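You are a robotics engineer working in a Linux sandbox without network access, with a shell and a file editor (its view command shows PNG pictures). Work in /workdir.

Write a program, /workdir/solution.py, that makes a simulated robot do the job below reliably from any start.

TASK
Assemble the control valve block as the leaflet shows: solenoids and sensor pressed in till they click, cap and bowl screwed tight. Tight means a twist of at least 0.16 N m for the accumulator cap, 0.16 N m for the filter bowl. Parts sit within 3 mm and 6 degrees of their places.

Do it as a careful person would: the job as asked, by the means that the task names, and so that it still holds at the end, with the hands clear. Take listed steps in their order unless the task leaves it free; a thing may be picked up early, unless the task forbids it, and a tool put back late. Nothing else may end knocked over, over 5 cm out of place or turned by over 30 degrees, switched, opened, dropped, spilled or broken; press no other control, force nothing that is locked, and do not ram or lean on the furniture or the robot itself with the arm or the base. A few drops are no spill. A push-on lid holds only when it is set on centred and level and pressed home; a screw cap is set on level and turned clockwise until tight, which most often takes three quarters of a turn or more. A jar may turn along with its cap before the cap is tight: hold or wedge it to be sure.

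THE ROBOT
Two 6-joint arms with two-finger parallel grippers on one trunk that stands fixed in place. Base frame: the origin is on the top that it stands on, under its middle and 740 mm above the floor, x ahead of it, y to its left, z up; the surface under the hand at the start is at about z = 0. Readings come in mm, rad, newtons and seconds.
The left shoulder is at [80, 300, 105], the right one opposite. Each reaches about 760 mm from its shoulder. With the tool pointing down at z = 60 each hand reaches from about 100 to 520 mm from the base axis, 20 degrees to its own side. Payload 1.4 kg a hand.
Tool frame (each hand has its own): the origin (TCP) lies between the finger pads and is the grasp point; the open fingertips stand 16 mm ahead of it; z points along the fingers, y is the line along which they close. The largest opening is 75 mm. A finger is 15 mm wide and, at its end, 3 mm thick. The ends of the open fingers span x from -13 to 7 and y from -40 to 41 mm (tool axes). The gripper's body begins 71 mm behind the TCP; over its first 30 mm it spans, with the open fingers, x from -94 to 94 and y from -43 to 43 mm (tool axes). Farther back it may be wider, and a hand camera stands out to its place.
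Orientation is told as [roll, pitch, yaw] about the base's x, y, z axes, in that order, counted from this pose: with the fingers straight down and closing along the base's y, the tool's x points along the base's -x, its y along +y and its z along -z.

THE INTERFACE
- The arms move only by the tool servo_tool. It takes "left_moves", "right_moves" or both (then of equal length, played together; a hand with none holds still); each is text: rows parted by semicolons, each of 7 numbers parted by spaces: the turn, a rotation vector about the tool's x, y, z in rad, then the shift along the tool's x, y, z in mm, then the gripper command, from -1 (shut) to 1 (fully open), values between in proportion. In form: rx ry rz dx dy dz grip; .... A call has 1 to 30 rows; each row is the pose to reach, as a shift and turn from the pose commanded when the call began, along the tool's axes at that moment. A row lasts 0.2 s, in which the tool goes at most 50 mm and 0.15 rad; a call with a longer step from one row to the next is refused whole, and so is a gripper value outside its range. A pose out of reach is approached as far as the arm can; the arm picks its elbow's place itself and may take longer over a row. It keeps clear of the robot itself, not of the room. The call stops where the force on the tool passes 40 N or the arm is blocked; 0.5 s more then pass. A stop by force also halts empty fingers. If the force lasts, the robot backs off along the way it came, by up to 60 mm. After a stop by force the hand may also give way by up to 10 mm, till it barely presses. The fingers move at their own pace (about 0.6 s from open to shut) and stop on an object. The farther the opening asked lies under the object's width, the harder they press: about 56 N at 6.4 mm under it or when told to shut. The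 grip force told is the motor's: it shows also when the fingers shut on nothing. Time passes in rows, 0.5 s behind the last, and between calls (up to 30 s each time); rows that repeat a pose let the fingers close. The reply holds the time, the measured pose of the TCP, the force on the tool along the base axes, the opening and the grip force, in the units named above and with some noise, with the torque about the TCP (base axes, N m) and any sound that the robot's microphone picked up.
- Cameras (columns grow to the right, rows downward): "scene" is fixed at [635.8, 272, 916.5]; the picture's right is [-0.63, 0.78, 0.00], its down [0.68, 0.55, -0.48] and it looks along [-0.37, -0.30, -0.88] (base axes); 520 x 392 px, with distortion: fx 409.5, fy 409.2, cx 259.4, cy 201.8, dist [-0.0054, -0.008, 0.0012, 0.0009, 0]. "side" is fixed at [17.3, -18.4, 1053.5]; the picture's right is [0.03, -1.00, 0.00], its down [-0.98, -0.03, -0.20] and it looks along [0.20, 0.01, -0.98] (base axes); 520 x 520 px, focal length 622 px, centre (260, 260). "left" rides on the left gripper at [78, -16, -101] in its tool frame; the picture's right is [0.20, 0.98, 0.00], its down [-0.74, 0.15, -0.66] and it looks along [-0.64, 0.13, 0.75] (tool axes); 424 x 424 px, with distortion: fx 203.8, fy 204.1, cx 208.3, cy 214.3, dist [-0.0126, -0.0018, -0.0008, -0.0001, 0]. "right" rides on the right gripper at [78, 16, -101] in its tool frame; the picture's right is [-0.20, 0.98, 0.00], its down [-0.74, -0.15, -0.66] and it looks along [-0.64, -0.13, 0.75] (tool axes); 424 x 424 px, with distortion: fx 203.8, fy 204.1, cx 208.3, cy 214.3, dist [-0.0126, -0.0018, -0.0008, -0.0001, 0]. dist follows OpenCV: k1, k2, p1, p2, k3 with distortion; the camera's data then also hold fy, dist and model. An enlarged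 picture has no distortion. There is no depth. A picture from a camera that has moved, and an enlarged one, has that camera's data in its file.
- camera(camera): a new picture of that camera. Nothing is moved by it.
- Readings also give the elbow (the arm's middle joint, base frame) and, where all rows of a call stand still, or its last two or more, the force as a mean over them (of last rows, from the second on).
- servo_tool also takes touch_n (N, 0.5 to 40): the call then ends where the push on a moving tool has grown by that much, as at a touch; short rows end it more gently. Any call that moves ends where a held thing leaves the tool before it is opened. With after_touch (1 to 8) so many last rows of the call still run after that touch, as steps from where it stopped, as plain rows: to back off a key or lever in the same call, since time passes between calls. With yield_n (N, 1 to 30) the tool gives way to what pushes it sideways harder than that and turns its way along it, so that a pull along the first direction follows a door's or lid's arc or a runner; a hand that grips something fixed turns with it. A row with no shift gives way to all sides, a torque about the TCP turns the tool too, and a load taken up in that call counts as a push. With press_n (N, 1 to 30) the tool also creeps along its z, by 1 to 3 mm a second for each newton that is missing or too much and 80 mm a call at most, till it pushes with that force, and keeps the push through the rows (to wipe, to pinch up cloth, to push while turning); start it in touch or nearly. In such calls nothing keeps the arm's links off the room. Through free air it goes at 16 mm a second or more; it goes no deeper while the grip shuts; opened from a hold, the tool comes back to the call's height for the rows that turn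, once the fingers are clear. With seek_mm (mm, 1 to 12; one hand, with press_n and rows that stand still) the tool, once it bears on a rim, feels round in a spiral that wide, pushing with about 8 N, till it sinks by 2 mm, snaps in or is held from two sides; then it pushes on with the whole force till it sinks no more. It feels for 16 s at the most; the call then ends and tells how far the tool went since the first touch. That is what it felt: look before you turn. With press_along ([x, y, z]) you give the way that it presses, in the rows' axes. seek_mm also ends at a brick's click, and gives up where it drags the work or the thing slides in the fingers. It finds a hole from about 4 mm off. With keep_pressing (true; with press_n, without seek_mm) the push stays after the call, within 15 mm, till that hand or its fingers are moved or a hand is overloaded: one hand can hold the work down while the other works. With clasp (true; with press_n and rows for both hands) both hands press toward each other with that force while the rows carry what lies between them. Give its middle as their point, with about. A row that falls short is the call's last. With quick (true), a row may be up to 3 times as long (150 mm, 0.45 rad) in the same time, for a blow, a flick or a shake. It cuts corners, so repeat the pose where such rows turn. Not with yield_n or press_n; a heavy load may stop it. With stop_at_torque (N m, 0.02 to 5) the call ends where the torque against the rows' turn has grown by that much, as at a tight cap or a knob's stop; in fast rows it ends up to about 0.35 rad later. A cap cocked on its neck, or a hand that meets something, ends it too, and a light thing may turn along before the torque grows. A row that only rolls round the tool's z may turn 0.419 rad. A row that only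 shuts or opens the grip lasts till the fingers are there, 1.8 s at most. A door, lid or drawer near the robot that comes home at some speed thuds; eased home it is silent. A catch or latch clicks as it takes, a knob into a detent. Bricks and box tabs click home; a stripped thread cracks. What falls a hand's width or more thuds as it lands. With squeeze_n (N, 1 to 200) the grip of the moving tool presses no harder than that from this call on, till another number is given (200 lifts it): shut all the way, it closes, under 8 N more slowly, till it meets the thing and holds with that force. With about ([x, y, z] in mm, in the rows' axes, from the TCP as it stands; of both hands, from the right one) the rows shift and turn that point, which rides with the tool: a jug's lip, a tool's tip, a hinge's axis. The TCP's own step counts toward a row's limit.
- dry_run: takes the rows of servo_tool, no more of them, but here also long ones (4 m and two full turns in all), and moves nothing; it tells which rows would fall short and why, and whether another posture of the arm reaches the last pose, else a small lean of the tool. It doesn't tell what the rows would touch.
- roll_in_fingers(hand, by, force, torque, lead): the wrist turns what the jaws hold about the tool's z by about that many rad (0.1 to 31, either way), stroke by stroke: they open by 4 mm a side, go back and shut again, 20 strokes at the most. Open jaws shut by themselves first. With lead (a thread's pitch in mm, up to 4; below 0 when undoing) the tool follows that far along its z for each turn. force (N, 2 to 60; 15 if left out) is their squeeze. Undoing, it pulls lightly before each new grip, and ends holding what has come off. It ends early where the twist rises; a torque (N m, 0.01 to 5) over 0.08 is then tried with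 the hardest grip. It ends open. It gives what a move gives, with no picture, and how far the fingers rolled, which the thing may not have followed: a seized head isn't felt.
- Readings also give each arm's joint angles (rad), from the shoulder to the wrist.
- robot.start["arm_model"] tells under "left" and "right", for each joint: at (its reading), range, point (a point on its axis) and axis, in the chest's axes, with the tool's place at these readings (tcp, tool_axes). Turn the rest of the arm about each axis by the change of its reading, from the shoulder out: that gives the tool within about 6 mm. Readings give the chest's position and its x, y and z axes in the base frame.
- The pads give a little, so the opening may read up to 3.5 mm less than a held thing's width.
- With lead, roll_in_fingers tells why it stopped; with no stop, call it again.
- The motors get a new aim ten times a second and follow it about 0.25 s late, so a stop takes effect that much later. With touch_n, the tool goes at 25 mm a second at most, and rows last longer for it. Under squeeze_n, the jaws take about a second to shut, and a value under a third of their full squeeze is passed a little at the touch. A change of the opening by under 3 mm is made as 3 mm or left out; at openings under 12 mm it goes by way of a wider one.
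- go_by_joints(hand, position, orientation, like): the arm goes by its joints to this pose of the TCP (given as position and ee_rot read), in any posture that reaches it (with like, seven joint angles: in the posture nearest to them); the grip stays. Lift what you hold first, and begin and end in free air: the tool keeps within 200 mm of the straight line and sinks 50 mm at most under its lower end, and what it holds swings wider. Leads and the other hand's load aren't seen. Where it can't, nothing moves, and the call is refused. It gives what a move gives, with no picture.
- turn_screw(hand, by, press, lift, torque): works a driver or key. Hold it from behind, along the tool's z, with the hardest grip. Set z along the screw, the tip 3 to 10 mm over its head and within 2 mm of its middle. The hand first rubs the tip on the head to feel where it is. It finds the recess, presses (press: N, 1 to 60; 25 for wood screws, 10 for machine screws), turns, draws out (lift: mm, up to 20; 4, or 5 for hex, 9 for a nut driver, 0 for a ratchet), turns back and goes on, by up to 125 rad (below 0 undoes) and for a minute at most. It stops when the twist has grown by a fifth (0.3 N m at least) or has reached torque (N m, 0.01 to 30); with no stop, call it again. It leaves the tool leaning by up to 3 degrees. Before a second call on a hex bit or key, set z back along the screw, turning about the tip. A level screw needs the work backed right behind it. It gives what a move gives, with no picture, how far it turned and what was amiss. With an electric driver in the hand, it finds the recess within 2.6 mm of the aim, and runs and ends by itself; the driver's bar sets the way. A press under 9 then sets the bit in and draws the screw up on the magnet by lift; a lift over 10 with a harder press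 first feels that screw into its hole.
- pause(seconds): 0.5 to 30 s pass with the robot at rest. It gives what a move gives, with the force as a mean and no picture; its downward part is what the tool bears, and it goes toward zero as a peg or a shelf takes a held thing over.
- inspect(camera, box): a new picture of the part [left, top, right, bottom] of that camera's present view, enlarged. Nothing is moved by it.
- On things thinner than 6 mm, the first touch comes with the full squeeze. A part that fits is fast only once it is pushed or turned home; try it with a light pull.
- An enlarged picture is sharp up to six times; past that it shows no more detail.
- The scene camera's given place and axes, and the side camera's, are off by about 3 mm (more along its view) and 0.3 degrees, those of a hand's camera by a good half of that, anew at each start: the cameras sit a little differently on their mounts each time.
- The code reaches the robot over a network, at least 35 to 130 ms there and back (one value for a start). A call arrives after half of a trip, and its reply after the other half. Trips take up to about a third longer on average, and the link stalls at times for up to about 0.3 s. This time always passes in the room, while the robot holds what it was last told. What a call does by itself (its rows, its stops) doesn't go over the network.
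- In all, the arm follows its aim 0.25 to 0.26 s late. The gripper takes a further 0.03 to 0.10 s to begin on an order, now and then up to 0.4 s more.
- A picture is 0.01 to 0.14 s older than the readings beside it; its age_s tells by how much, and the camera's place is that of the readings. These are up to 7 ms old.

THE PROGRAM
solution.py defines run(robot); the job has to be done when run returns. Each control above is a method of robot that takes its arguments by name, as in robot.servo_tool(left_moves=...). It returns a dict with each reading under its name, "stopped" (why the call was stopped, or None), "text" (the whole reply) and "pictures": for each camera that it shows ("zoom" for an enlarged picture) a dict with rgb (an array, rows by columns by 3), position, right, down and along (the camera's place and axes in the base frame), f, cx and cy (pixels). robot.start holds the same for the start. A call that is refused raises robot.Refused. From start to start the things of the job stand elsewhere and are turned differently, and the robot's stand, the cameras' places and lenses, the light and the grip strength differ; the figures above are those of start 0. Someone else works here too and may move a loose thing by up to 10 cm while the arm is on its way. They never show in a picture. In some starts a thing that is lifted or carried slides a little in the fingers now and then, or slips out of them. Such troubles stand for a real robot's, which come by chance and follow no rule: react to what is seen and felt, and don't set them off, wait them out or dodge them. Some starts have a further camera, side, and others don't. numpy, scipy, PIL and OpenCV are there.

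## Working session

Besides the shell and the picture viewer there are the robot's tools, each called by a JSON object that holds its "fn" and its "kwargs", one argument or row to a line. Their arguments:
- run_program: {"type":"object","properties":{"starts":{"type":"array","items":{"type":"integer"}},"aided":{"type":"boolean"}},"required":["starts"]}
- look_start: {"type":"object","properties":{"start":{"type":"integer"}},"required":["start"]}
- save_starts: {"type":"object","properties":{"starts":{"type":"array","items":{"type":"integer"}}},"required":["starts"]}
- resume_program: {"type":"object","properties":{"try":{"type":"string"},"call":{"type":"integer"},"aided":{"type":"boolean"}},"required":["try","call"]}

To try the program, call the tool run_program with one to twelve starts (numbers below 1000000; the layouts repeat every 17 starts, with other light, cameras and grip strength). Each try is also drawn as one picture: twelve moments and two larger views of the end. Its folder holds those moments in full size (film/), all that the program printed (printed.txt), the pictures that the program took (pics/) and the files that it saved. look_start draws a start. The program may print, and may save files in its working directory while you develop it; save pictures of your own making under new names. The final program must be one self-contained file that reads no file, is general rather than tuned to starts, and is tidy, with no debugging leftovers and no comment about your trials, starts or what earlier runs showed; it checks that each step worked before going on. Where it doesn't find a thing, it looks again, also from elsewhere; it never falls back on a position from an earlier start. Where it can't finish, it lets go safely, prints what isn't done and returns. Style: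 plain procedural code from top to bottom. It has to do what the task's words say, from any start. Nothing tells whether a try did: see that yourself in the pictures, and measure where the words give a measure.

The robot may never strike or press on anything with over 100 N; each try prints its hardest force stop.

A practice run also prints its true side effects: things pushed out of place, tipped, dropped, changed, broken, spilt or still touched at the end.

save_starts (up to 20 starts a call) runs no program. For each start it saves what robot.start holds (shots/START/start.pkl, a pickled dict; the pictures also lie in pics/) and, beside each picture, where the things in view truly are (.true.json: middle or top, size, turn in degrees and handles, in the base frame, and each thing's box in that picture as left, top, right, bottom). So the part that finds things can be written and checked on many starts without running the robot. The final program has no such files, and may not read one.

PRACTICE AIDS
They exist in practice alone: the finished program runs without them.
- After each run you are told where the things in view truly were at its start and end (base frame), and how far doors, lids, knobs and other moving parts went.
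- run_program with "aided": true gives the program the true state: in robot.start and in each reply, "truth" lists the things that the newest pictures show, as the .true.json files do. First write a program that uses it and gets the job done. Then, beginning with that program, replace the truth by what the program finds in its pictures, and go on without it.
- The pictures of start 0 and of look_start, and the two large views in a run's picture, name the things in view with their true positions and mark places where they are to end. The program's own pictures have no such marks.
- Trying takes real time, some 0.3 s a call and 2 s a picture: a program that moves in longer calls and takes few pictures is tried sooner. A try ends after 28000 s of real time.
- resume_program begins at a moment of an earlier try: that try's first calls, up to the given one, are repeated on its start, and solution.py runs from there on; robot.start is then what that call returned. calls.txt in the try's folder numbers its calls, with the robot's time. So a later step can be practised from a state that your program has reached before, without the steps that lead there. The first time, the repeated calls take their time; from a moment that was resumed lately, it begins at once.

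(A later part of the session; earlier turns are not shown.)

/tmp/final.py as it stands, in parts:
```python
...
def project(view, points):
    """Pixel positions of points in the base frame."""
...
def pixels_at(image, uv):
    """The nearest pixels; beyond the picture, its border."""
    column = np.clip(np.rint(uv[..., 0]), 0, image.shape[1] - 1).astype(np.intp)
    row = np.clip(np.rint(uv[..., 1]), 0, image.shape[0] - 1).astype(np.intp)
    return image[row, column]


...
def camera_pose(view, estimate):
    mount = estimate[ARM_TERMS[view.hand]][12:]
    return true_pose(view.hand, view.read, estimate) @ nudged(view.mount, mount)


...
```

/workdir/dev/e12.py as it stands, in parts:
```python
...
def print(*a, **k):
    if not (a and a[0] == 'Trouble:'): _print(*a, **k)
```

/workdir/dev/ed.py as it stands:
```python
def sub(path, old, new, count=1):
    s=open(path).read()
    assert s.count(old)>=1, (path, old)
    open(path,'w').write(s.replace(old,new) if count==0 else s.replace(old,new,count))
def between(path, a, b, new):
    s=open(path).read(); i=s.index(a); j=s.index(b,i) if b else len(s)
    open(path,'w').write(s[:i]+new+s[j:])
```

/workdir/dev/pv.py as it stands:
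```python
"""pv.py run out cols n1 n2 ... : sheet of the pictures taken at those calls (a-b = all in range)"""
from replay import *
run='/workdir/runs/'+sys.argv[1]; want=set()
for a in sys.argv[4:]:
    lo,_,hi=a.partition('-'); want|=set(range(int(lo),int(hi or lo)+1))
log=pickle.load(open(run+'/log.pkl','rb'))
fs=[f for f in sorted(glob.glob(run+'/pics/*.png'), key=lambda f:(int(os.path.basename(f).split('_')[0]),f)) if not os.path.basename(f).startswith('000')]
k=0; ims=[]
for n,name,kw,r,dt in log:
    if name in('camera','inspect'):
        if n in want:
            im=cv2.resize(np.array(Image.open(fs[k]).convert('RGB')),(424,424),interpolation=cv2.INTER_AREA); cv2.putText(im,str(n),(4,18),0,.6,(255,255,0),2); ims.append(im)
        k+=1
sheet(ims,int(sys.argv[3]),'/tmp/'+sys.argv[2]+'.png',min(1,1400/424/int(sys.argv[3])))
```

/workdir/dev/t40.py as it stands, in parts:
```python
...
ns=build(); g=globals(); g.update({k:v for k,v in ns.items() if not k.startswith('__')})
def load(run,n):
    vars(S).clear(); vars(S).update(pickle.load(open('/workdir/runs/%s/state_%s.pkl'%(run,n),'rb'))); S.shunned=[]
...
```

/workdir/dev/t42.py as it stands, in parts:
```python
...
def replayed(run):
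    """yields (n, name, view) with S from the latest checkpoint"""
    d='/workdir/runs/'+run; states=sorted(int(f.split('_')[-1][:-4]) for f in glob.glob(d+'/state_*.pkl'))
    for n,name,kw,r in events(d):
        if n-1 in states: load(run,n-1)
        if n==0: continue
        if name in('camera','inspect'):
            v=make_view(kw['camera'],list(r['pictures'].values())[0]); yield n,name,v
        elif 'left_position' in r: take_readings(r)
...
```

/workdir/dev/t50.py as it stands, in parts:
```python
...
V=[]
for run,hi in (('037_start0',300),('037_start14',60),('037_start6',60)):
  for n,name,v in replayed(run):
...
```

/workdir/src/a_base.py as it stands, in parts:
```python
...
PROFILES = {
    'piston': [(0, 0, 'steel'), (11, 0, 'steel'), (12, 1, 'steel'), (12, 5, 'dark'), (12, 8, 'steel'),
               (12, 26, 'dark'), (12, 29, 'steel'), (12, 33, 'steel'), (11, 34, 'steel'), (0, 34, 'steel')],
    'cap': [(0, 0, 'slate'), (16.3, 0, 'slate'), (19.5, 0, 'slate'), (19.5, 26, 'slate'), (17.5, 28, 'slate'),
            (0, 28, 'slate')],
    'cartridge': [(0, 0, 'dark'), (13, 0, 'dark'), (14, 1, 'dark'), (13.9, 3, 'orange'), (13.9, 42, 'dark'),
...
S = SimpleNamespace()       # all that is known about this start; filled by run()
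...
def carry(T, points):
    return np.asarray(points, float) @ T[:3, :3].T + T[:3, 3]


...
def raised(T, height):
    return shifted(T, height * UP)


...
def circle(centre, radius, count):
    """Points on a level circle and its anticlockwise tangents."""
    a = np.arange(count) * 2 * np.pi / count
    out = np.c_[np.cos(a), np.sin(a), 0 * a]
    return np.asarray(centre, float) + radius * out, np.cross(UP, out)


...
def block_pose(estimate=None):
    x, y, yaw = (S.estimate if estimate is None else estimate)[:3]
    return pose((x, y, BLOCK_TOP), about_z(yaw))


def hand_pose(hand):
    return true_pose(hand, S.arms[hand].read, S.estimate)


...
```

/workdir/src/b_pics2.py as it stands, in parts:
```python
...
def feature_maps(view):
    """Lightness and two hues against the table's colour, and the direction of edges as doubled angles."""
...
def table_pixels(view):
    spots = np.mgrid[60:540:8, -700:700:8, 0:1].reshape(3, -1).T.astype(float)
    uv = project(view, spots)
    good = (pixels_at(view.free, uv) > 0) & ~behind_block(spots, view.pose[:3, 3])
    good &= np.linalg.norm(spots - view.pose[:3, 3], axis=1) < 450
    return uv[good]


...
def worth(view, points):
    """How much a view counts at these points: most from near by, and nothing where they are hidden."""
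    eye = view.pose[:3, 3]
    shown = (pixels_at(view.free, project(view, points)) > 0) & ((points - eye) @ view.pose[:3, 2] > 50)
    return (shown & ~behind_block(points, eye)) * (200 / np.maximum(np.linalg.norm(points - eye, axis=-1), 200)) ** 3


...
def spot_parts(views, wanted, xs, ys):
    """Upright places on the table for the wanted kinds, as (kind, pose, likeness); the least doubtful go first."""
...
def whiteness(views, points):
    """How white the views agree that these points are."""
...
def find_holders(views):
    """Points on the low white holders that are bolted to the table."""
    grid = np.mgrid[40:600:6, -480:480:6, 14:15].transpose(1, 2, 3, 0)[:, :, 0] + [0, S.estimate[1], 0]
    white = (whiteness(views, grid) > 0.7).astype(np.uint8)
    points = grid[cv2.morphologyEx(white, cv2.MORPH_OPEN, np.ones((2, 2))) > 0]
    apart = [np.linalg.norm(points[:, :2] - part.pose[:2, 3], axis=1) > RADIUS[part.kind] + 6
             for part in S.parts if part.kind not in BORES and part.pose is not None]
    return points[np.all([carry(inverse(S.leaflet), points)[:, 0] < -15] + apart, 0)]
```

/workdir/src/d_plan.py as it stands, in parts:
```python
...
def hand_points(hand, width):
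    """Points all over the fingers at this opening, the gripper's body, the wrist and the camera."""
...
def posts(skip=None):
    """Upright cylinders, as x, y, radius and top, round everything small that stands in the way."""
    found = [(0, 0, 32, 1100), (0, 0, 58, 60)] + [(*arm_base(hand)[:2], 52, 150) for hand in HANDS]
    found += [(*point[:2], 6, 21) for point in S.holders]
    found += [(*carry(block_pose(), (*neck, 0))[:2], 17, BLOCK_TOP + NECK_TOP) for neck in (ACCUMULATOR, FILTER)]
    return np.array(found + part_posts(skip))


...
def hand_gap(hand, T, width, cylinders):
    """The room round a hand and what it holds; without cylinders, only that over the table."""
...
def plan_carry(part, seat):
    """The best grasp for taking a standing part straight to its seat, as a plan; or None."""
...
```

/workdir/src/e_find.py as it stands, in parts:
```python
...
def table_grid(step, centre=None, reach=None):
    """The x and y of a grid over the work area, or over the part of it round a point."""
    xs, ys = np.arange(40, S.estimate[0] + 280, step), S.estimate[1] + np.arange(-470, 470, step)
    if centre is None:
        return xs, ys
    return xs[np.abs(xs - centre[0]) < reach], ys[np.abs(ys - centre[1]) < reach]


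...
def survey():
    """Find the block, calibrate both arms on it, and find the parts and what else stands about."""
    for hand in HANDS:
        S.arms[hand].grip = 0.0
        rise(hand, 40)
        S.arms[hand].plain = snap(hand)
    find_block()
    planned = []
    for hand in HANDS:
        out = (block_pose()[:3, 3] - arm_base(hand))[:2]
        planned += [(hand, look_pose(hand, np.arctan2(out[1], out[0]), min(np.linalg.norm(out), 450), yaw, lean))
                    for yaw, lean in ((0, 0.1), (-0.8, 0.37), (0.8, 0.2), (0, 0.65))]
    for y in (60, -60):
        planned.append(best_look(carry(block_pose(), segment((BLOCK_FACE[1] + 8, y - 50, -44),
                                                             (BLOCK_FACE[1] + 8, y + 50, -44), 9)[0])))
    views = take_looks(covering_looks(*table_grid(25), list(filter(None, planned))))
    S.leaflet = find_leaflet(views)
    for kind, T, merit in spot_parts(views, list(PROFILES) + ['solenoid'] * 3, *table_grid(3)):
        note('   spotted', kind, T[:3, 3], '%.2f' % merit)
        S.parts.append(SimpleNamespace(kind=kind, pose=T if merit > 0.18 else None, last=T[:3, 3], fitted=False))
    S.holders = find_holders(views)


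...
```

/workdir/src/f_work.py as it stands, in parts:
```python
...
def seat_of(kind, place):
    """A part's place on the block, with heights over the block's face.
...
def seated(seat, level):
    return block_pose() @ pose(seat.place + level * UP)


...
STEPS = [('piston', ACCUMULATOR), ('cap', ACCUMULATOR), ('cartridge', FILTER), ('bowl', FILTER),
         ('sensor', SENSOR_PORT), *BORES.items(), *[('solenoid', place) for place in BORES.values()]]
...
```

View /tmp/a.png

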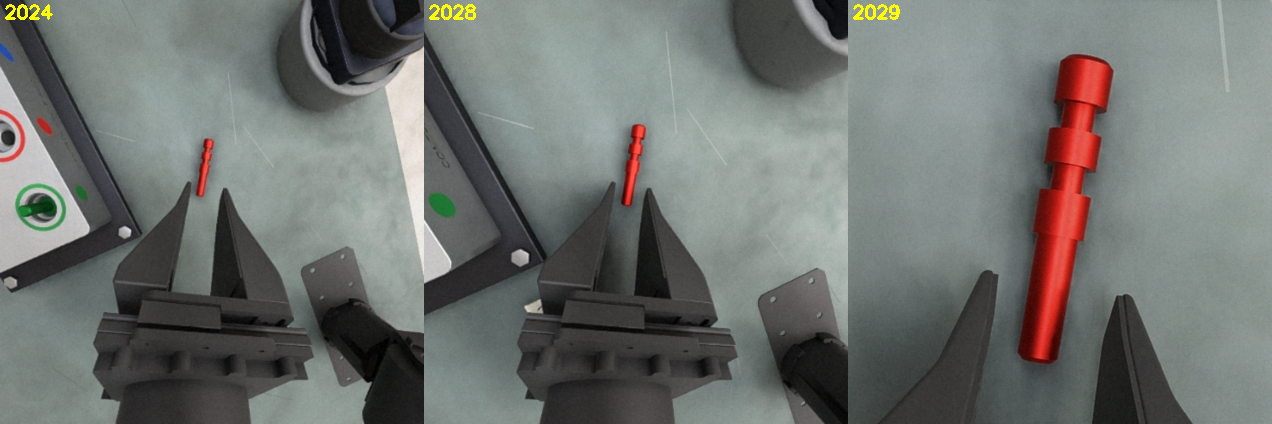

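```bash
cd /workdir/dev; python3 - <<'EOF'
from t42 import *
for n,name,v in replayed('037_start14'):
    if n==2028: break
T=hand_pose('left'); print(T, S.estimate[:3])
H=S.holders; print(H[np.linalg.norm(H[:,:2]-[258,146],axis=1)<60])
P=carry(T,hand_points('left',22)); k=np.argsort(P[:,2]); 
for i in k[:40]: print(hand_points('left',22)[i],P[i])
print(hand_gap('left',T,22,posts()), hand_gap('left',raised(T,-5),22,posts()))
EOF
ls ../runs/037_start14/film | head -20; python3 pv.py 037_start14 a 3 2019 2015 1992
```

```text
[[ -0.47  -0.83  -0.29 170.77]
 [ -0.71   0.55  -0.44  70.86]
 [  0.52  -0.    -0.85  24.75]
 [  0.     0.     0.     1.  ]] [311.65 -50.35  -0.  ]
[[256.   153.71  14.  ]
 [256.   159.71  14.  ]
 [256.   165.71  14.  ]
 [256.   171.71  14.  ]
 [256.   177.71  14.  ]
 [256.   183.71  14.  ]
 [256.   189.71  14.  ]
 [256.   195.71  14.  ]
 [256.   201.71  14.  ]
 [262.   153.71  14.  ]
 [262.   159.71  14.  ]
 [262.   165.71  14.  ]
 [262.   171.71  14.  ]
 [262.   177.71  14.  ]
 [262.   183.71  14.  ]
 [262.   189.71  14.  ]
 [262.   195.71  14.  ]
 [262.   201.71  14.  ]
 [268.   177.71  14.  ]
 [268.   183.71  14.  ]
 [268.   189.71  14.  ]
 [274.   177.71  14.  ]
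 [274.   183.71  14.  ]
 [274.   189.71  14.  ]
 [280.   171.71  14.  ]
 [280.   177.71  14.  ]
 [280.   183.71  14.  ]
 [280.   189.71  14.  ]
 [280.   195.71  14.  ]
 [286.   171.71  14.  ]
 [286.   177.71  14.  ]
 [286.   183.71  14.  ]
 [286.   189.71  14.  ]
 [286.   195.71  14.  ]]
[-5. 14. 16.] [156.86  75.15   8.47]
[-5. 11. 16.] [159.36  73.5    8.48]
[ -5. -11.  16.] [177.71  61.36   8.52]
[ -5. -14.  16.] [180.21  59.7    8.52]
[-9.55 15.02 11.  ] [159.59  81.13  10.36]
[-9.55 11.   11.  ] [162.94  78.91  10.37]
[ -9.55 -11.    11.  ] [181.29  66.77  10.41]
[ -9.55 -15.02  11.  ] [184.64  64.55  10.41]
[ 1. 14. 16.] [154.03  70.89  11.61]
[ 1. 11. 16.] [156.53  69.24  11.62]
[  1. -11.  16.] [174.88  57.09  11.66]
[  1. -14.  16.] [177.38  55.44  11.66]
[-15.    16.25   5.  ] [162.86  88.3   12.62]
[-15.  11.   5.] [167.24  85.41  12.63]
[-15. -11.   5.] [185.58  73.26  12.67]
[-15.   -16.25   5.  ] [189.96  70.37  12.68]
[-1.27 15.02 11.  ] [155.69  75.25  14.68]
[-1.27 11.   11.  ] [159.04  73.03  14.69]
[ -1.27 -11.    11.  ] [177.39  60.89  14.73]
[ -1.27 -15.02  11.  ] [180.74  58.67  14.74]
[ 7. 14. 16.] [151.2   66.63  14.75]
[ 7. 11. 16.] [153.71  64.97  14.75]
[  7. -11.  16.] [172.05  52.83  14.79]
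[  7. -14.  16.] [174.55  51.18  14.8 ]
[-21.36  17.68  -2.  ] [166.67  96.67  15.26]
[-21.36  11.    -2.  ] [172.24  92.98  15.27]
[-21.36 -11.    -2.  ] [190.59  80.84  15.31]
[-21.36 -17.68  -2.  ] [196.16  77.15  15.32]
[-7.67 16.25  5.  ] [159.4   83.09  16.45]
[-7.67 11.    5.  ] [163.78  80.2   16.46]
[ -7.67 -11.     5.  ] [182.12  68.05  16.5 ]
[ -7.67 -16.25   5.  ] [186.5   65.16  16.51]
[-30.83  20.2  -10.  ] [171.33 108.27  17.13]
[-30.83  11.   -10.  ] [179.   103.2   17.14]
[-30.83 -11.   -10.  ] [197.35  91.06  17.18]
[-30.83 -20.2  -10.  ] [205.02  85.98  17.2 ]
[-43.93  24.01 -19.  ] [176.92 123.62  17.94]
[-43.93  11.   -19.  ] [187.77 116.44  17.97]
[-43.93 -11.   -19.  ] [206.11 104.3   18.01]
[-43.93 -24.01 -19.  ] [216.96  97.12  18.03]
7.521529609418437 2.5215296094184367
00_0s.png
01_49s.png
02_179s.png
03_312s.png
04_657s.png
05_1039s.png
06_1462s.png
07_1802s.png
08_2461s.png
09_3026s.png
10_3919s.png
11_4174s.png
```

View /tmp/a.png

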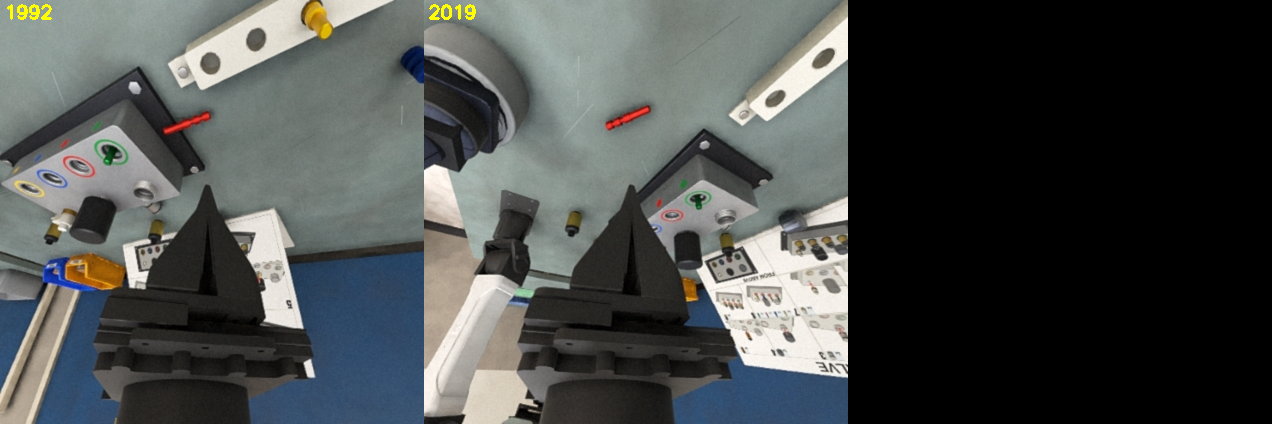

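```bash
cd /workdir/dev; cat > t51.py <<'EOF'
from t42 import *
ims=[]
for run in sys.argv[1:]:
    d='/workdir/runs/'+run; first=sorted(int(f.split('_')[-1][:-4]) for f in glob.glob(d+'/state_*.pkl'))[1]
    views=[]
    for n,name,v in replayed(run):
        if n>first: break
        if name=='camera' and n>6: views.append(v)
    load(run,first)
    for v in views: v.pose=camera_pose(v,S.estimate)
    views=[v for v in views if len(table_pixels(v))>60]
    grid=np.mgrid[40:600:6,-480:480:6,14:15].transpose(1,2,3,0)[:,:,0]+[0,S.estimate[1],0]
    w=whiteness(views,grid); im=np.dstack([w*255]*3).astype(np.uint8)
    im=cv2.resize(im,None,fx=4,fy=4,interpolation=cv2.INTER_NEAREST)
    for p in find_holders(views): cv2.circle(im,(int((p[1]-S.estimate[1]+480)/6*4+2),int((p[0]-40)/6*4+2)),1,(255,0,0),-1)
    ims.append(im)
Image.fromarray(np.vstack([np.hstack(ims[i:i+2]) for i in range(0,len(ims),2)])).save('/tmp/a.png')
EOF
timeout 500 python3 t51.py 037_start14 037_start0 037_start4 037_start6 037_start7 037_start9
```

```text
(no output)
```

View /tmp/a.png

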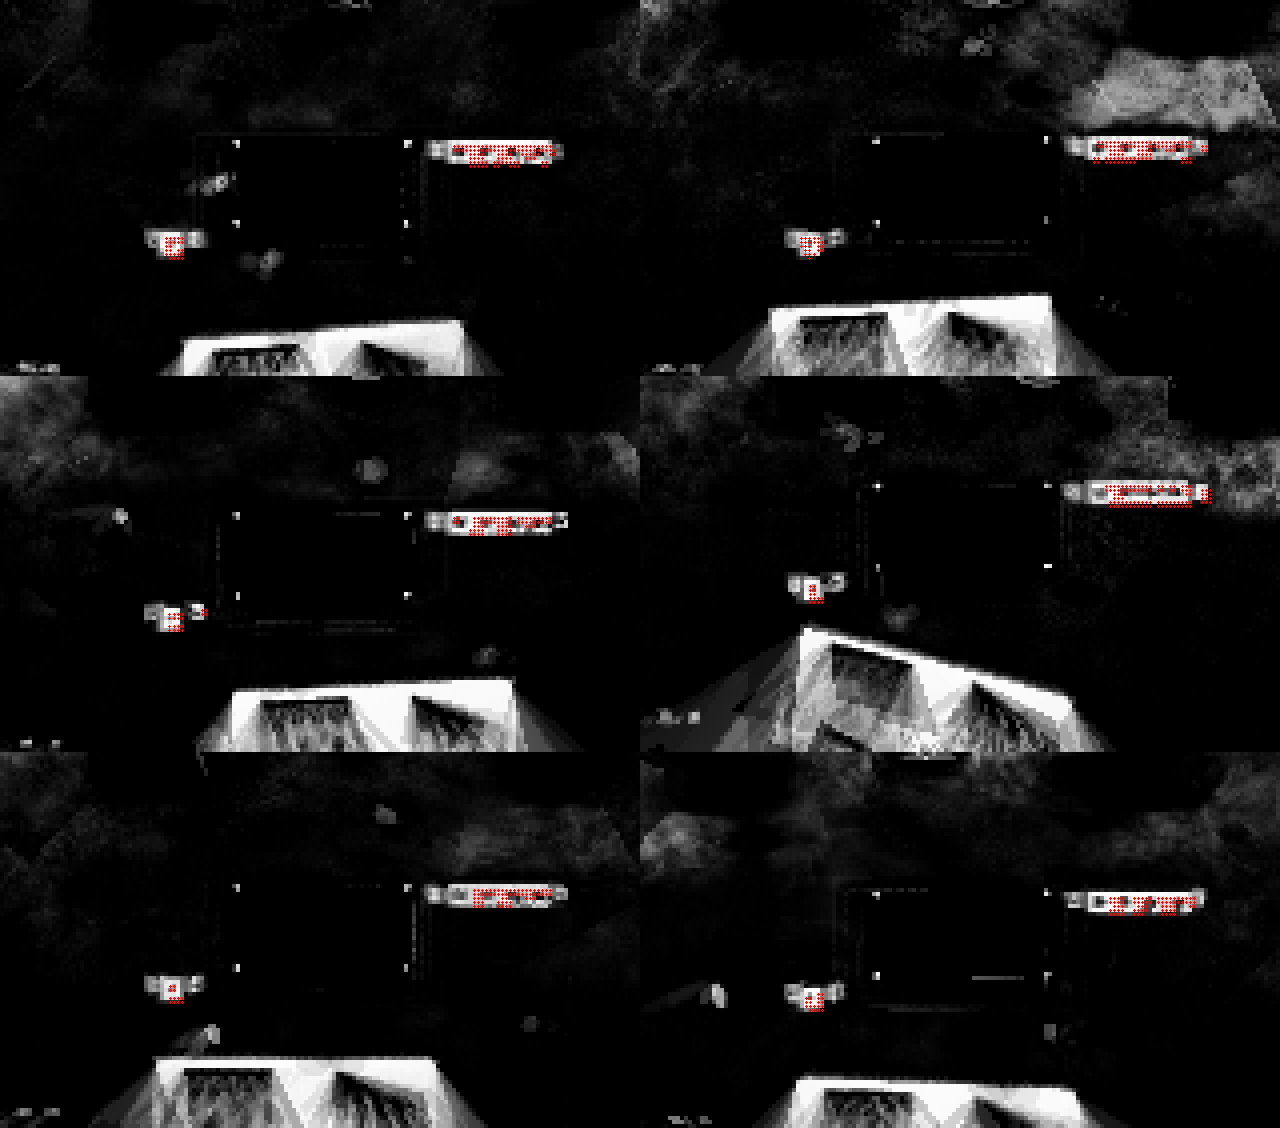

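```bash
cd /workdir; cat > /tmp/ed1.py <<'EOF'
from ed import *
sub('src/b_pics2.py','''    white = (whiteness(views, grid) > 0.7).astype(np.uint8)
    points = grid[cv2.morphologyEx(white, cv2.MORPH_OPEN, np.ones((2, 2))) > 0]
''','''    patches = cv2.connectedComponents((whiteness(views, grid) > 0.7).astype(np.uint8))[1]
    points = grid[(patches > 0) & (np.bincount(patches.ravel())[patches] >= 10)]
''')
EOF
PYTHONPATH=dev python3 /tmp/ed1.py; cd dev; ls ../runs | tr '\n' ' ' | tail -c 900; cat > t52.py <<'EOF'
"""redo the survey's evaluation from logs; compare holders, spots and plans"""
from t42 import *
ims=[]
for run in sys.argv[2:]:
    d='/workdir/runs/'+run; first=sorted(int(f.split('_')[-1][:-4]) for f in glob.glob(d+'/state_*.pkl'))[1]
    views=[]
    for n,name,v in replayed(run):
        if n>first: break
        if name=='camera' and n>6: views.append(v)
    load(run,first)
    for v in views: v.pose=camera_pose(v,S.estimate)
    views=[v for v in views if len(table_pixels(v))>60]
    old=S.parts; S.parts=[]; ns['note']=lambda *a:None
    new=spot_parts(views,list(PROFILES)+['solenoid']*3,*table_grid(3))
    worst=max(min(np.linalg.norm(T[:2,3]-p.last[:2]) for k,T,m in new if k==p.kind) for p in old)
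    S.parts=old; S.holders=find_holders(views)
    grid=np.mgrid[40:600:6,-480:480:6,14:15].transpose(1,2,3,0)[:,:,0]+[0,S.estimate[1],0]
    w=whiteness(views,grid); im=np.dstack([w*255]*3).astype(np.uint8)
    im=cv2.resize(im,None,fx=3,fy=3,interpolation=cv2.INTER_NEAREST)
    for p in S.holders: im[int((p[0]-40)/6*3+1),int((p[1]-S.estimate[1]+480)/6*3+1)]=(255,0,0);cv2.circle(im,(int((p[1]-S.estimate[1]+480)/6*3+1),int((p[0]-40)/6*3+1)),1,(255,0,0),-1)
    ims.append(im); bad=[]
    for kind,place in STEPS:
        seat=seat_of(kind,place); part=[p for p in S.parts if p.kind==kind and not p.fitted][0]; seat.part=part
        if part.pose is None or plan_carry(part,seat) is None: bad.append(kind)
        part.pose,part.fitted=seated(seat,seat.home),True
    print(run,'worst move %.0f'%worst,'least merit %.2f'%min(m for k,T,m in new),min(new,key=lambda e:e[2])[0],len(S.holders),'no direct plan',bad,flush=True)
while len(ims)%3: ims.append(ims[0]*0)
Image.fromarray(np.vstack([np.hstack(ims[i:i+3]) for i in range(0,len(ims),3)])).save('/tmp/%s.png'%sys.argv[1])
EOF
```

```text
3 019_start28 020_start19 020_start25 020_start27 020_start29 020_start30 020_start32 020_start33 020_start40 021_start0 022_start0 023_start34 023_start37 023_start39 023_start41 023_start43 023_start46 023_start48 023_start57 024_start0 025_start0 026_start57 027_start57 028_start57 029_start52 029_start53 029_start54 029_start55 029_start59 029_start61 029_start62 029_start63 029_start64 029_start66 029_start67 029_start74 030_start0 031_start52 031_start61 031_start63 031_start74 032_start52 033_start52 034_start52 035_start75 035_start76 035_start77 035_start78 035_start79 035_start80 035_start81 035_start82 035_start83 035_start84 035_start85 035_start86 036_start1 036_start10 036_start12 036_start13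 036_start15 036_start2 036_start3 036_start5 037_start0 037_start11 037_start14 037_start33 037_start4 037_start6 037_start7 037_start9 038_start87 038_start88 038_start89 038_start90 
```

```bash
cd /workdir/dev; export OMP_NUM_THREADS=1 OPENBLAS_NUM_THREADS=1; (timeout 570 python3 t52.py a 037_start0 036_start1 036_start2 036_start3 037_start4 036_start5 037_start6 037_start7 035_start76 > /tmp/o1.txt 2>&1 &) ; timeout 570 python3 t52.py b 037_start9 036_start10 037_start11 036_start12 036_start13 037_start14 036_start15 037_start33; sleep 45; cat /tmp/o1.txt
```

```text
037_start9 worst move 3 least merit 0.41 sensor 118 no direct plan []
036_start10 worst move 4 least merit 0.40 yellow 140 no direct plan []
037_start11 worst move 0 least merit 0.44 piston 76 no direct plan []
036_start12 worst move 4 least merit 0.34 yellow 166 no direct plan []
036_start13 worst move 0 least merit 0.38 yellow 75 no direct plan []
037_start14 worst move 3 least merit 0.43 piston 137 no direct plan []
036_start15 worst move 0 least merit 0.38 green 130 no direct plan []
037_start33 worst move 0 least merit 0.33 piston 127 no direct plan []
037_start0 worst move 3 least merit 0.29 yellow 130 no direct plan []
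036_start1 worst move 4 least merit 0.36 sensor 100 no direct plan []
036_start2 worst move 4 least merit 0.36 piston 0 no direct plan []
036_start3 worst move 0 least merit 0.36 sensor 144 no direct plan []
037_start4 worst move 0 least merit 0.39 piston 110 no direct plan []
036_start5 worst move 0 least merit 0.41 piston 120 no direct plan []
037_start6 worst move 0 least merit 0.35 yellow 128 no direct plan []
037_start7 worst move 0 least merit 0.35 yellow 103 no direct plan []
035_start76 worst move 0 least merit 0.24 sensor 35 no direct plan []
```

View /tmp/a.png

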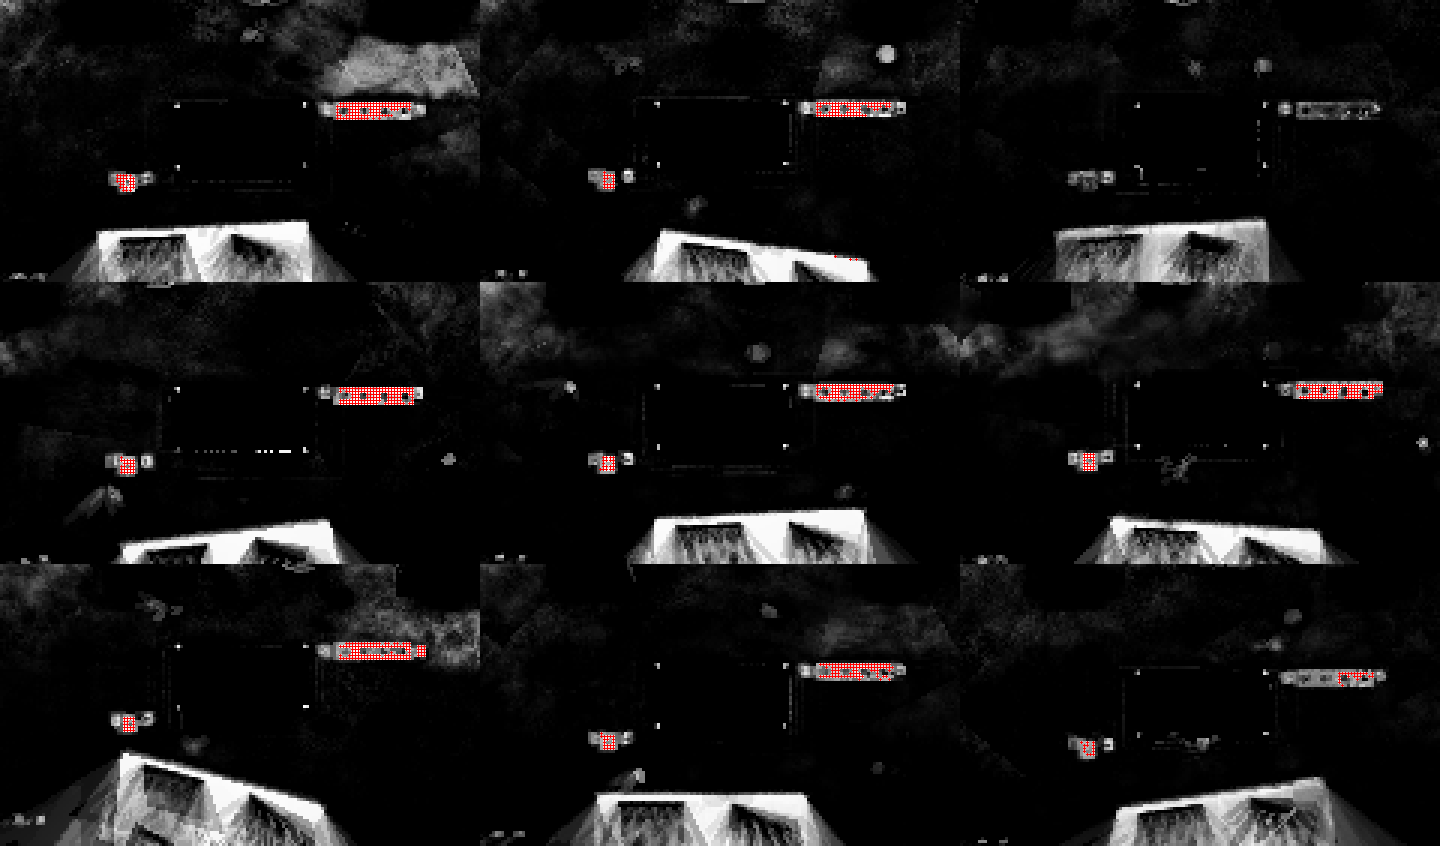

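View /tmp/b.png

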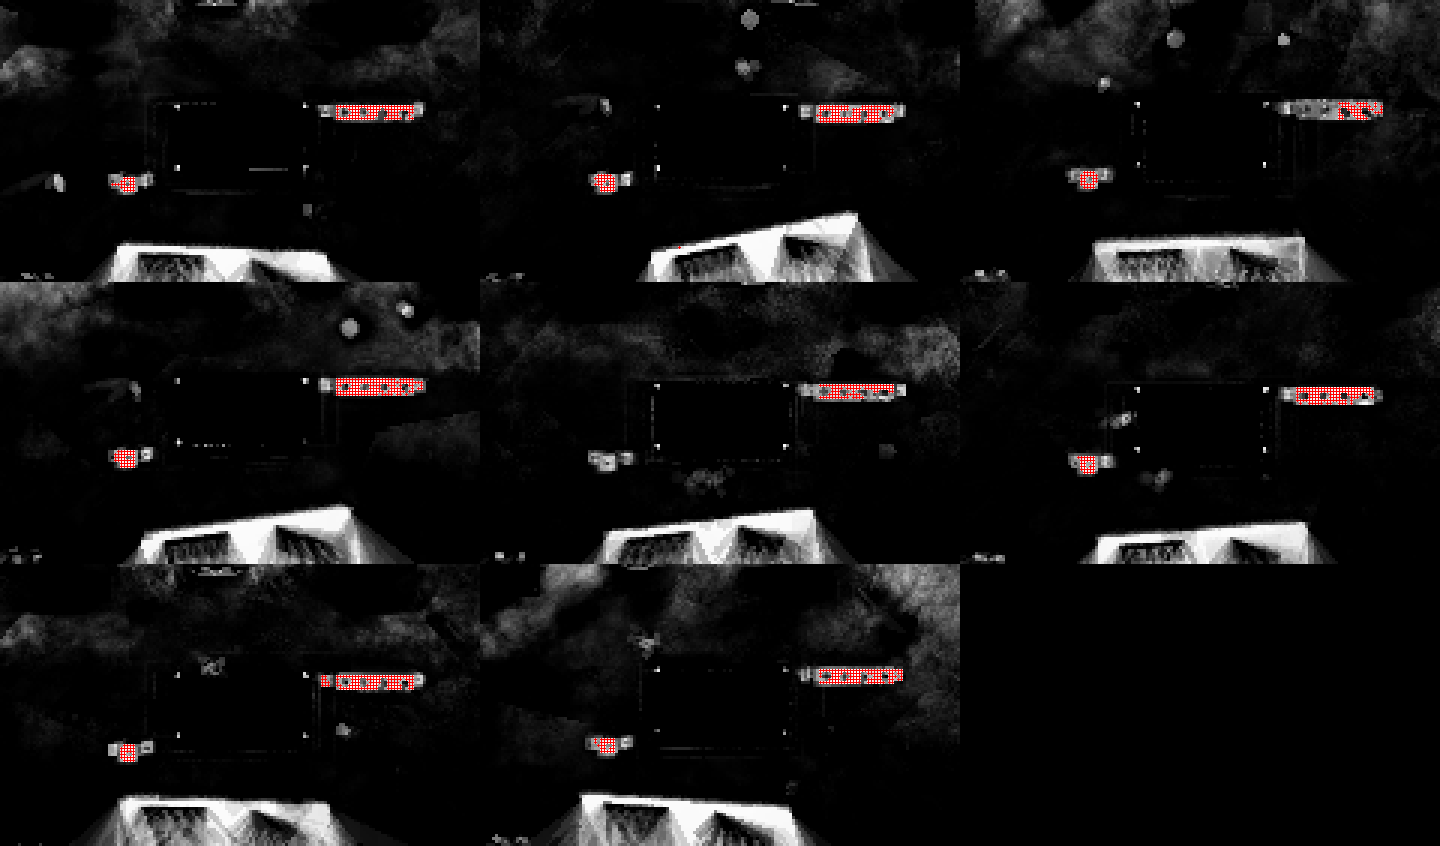

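```bash
cd /workdir/dev; cat > t53.py <<'EOF'
from t42 import *
import pickle
out={}
for run in sys.argv[2:]:
    d='/workdir/runs/'+run; first=sorted(int(f.split('_')[-1][:-4]) for f in glob.glob(d+'/state_*.pkl'))[1]
    views=[]
    for n,name,v in replayed(run):
        if n>first: break
        if name=='camera' and n>6: views.append(v)
    load(run,first)
    for v in views: v.pose=camera_pose(v,S.estimate)
    views=[v for v in views if len(table_pixels(v))>60]
    grid=np.mgrid[40:600:6,-480:480:6,14:15].transpose(1,2,3,0)[:,:,0]+[0,S.estimate[1],0]
    W=np.array([worth(v,grid) for v in views]); T=np.array([pixels_at(feature_maps(v).tones,project(v,grid)) for v in views])
    tb=np.array([np.median(pixels_at(v.rgb,table_pixels(v)),0) for v in views])
    out[run]=dict(W=W.astype(np.float32),T=T.astype(np.float32),tb=tb,est=S.estimate[:3],leaf=S.leaflet,parts=[(p.kind,p.last) for p in S.parts],w=whiteness(views,grid))
    P=carry(block_pose(),[(-52,y,-42) for y in (225,265,305)]); i=np.rint((P[:,0]-40)/6).astype(int); j=np.rint((P[:,1]-S.estimate[1]+480)/6).astype(int)
    w=W[:,i,j]; print(run,'table',np.median(tb,0),'rack tones',(w[...,None]*T[:,i,j]).sum((0,1))/w.sum(),flush=True)
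pickle.dump(out,open('/tmp/white_%s.pkl'%sys.argv[1],'wb'))
EOF
export OMP_NUM_THREADS=1 OPENBLAS_NUM_THREADS=1; (timeout 570 python3 t53.py a 037_start0 036_start1 036_start2 036_start3 037_start4 036_start5 037_start6 037_start7 035_start76 035_start75 035_start77 035_start78 035_start79 035_start80 > /tmp/o1.txt 2>&1 &) ; timeout 570 python3 t53.py b 037_start9 036_start10 037_start11 036_start12 036_start13 037_start14 036_start15 037_start33 035_start81 035_start82 035_start83 035_start84 035_start85 035_start86; sleep 15; cat /tmp/o1.txt; python3 pv.py 036_start2 a 3 13 17 21 25 29 33
```

```text
037_start9 table [146.5 161.  152.5] rack tones [ 0.39  0.09 -0.04]
036_start10 table [127. 135. 132.] rack tones [ 0.45  0.08 -0.1 ]
037_start11 table [139. 144. 135.] rack tones [ 0.42  0.05 -0.08]
036_start12 table [152. 168. 162.] rack tones [ 0.35  0.12 -0.12]
036_start13 table [158.5 162.  156. ] rack tones [ 0.36  0.06 -0.03]
037_start14 table [127. 135. 129.] rack tones [ 0.46  0.09 -0.09]
036_start15 table [128. 144. 145.] rack tones [ 0.31  0.11 -0.11]
037_start33 table [144.  158.5 155. ] rack tones [ 0.38  0.1  -0.11]
035_start81 table [144.5  152.75 144.5 ] rack tones [ 0.36  0.08 -0.08]
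035_start82 table [128. 137. 130.] rack tones [ 0.47  0.09 -0.09]
035_start83 table [141. 146. 129.] rack tones [ 0.33  0.08 -0.04]
035_start84 table [155. 160. 146.] rack tones [ 0.41  0.06 -0.06]
035_start85 table [163. 178. 170.] rack tones [ 0.23  0.09 -0.06]
035_start86 table [144. 151. 148.] rack tones [ 0.39  0.07 -0.08]
037_start0 table [158. 171. 164.] rack tones [ 0.29  0.09 -0.07]
036_start1 table [138.  143.5 141. ] rack tones [ 0.4   0.09 -0.1 ]
036_start2 table [139. 141. 124.] rack tones [0.28 0.02 0.01]
036_start3 table [138.  152.5 142.5] rack tones [ 0.41  0.1  -0.05]
037_start4 table [133. 145. 144.] rack tones [ 0.41  0.1  -0.11]
036_start5 table [135.5 154.5 154. ] rack tones [ 0.4   0.11 -0.08]
037_start6 table [126. 138. 134.] rack tones [ 0.21  0.29 -0.29]
037_start7 table [151. 162. 155.] rack tones [ 0.29  0.06 -0.07]
035_start76 table [152.5 156.  143.5] rack tones [ 0.33  0.04 -0.03]
035_start75 table [144. 157. 152.] rack tones [ 0.36  0.09 -0.09]
035_start77 table [142.5 153.  147.5] rack tones [ 0.36  0.08 -0.04]
035_start78 table [170. 174. 159.] rack tones [ 0.3   0.02 -0.01]
035_start79 table [128. 133. 126.] rack tones [ 0.45  0.08 -0.08]
035_start80 table [155. 166. 151.] rack tones [ 0.24  0.09 -0.06]
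```

```bash
cd /workdir/dev; cat > t54.py <<'EOF'
import pickle,numpy as np,cv2
from PIL import Image
D={}
for f in 'ab': D.update(pickle.load(open('/tmp/white_%s.pkl'%f,'rb')))
ims=[]
for run,d in sorted(D.items()):
    W,T,tb=d['W'],d['T'],d['tb']
    bright=np.clip(0.6*np.log(267/(tb+12)).mean(1),.05,.2)[:,None,None]
    w=d['w'].astype(np.float32)
    top=cv2.morphologyEx(w,cv2.MORPH_TOPHAT,np.ones((9,9)))
    m=(top>0.3)|(w>0.7)
    p=cv2.connectedComponents(m.astype(np.uint8))[1]; m=(p>0)&(np.bincount(p.ravel())[p]>=10)
    grid=np.mgrid[40:600:6,-480:480:6,14:15].transpose(1,2,3,0)[:,:,0]+[0,d['est'][1],0]
    L=np.linalg.inv(d['leaf']); m&=(grid@L[:3,:3].T+L[:3,3])[...,0]<-15
    for k,c in d['parts']:
        if k not in('red','green','blue','yellow'): m&=np.linalg.norm(grid[...,:2]-c[:2],axis=2)>{'cap':19.5,'bowl':22.5}.get(k,12)+6
    im=np.dstack([w*255]*3).astype(np.uint8); im[m,0]=255; im[m,2]=0
    ims.append(cv2.resize(im,None,fx=2,fy=2,interpolation=cv2.INTER_NEAREST))
Image.fromarray(np.vstack([np.hstack(ims[i:i+4]) for i in range(0,len(ims),4)])).save('/tmp/a.png')
EOF
python3 t54.py
```

```text
(no output)
```

View /tmp/a.png

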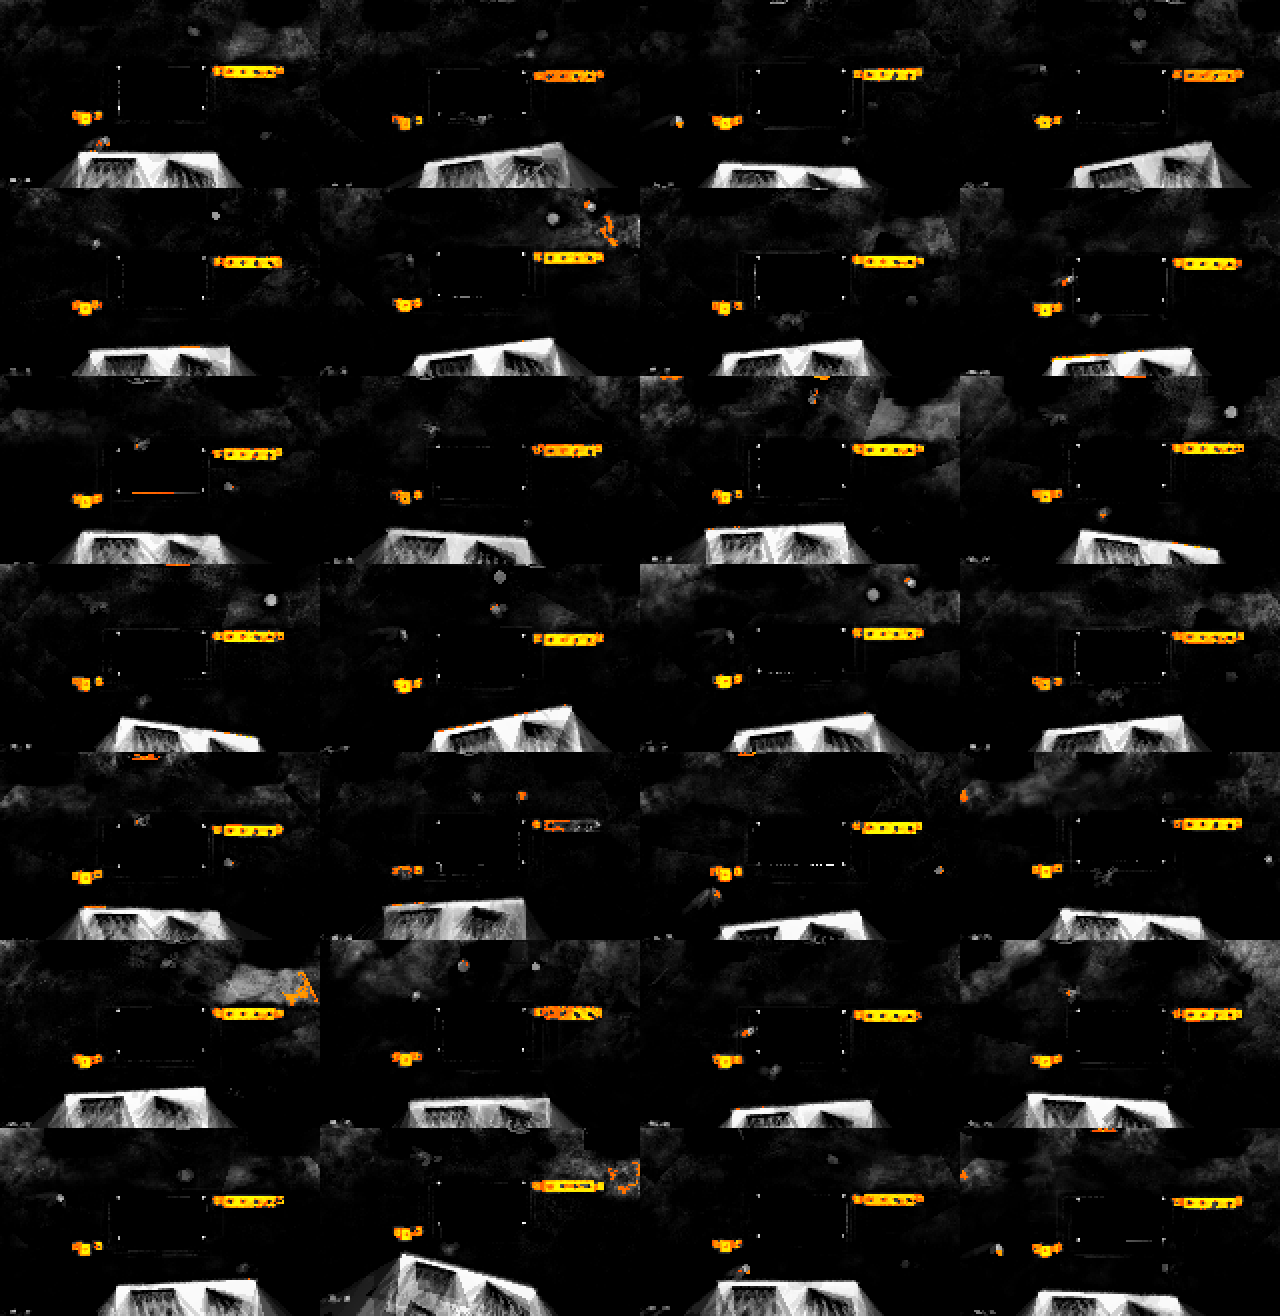

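```bash
cd /workdir/dev; python3 - <<'EOF'
s=open('t54.py').read()
a="    p=cv2.connectedComponents(m.astype(np.uint8))[1]; m=(p>0)&(np.bincount(p.ravel())[p]>=10)\n"
s=s.replace(a,'').replace("m=(top>0.3)|(w>0.7)","m=top>0.42").replace("    im=np.dstack",a.replace('>=10','>=16')+"    im=np.dstack")
open('t54.py','w').write(s)
EOF
python3 t54.py
```

```text
(no output)
```

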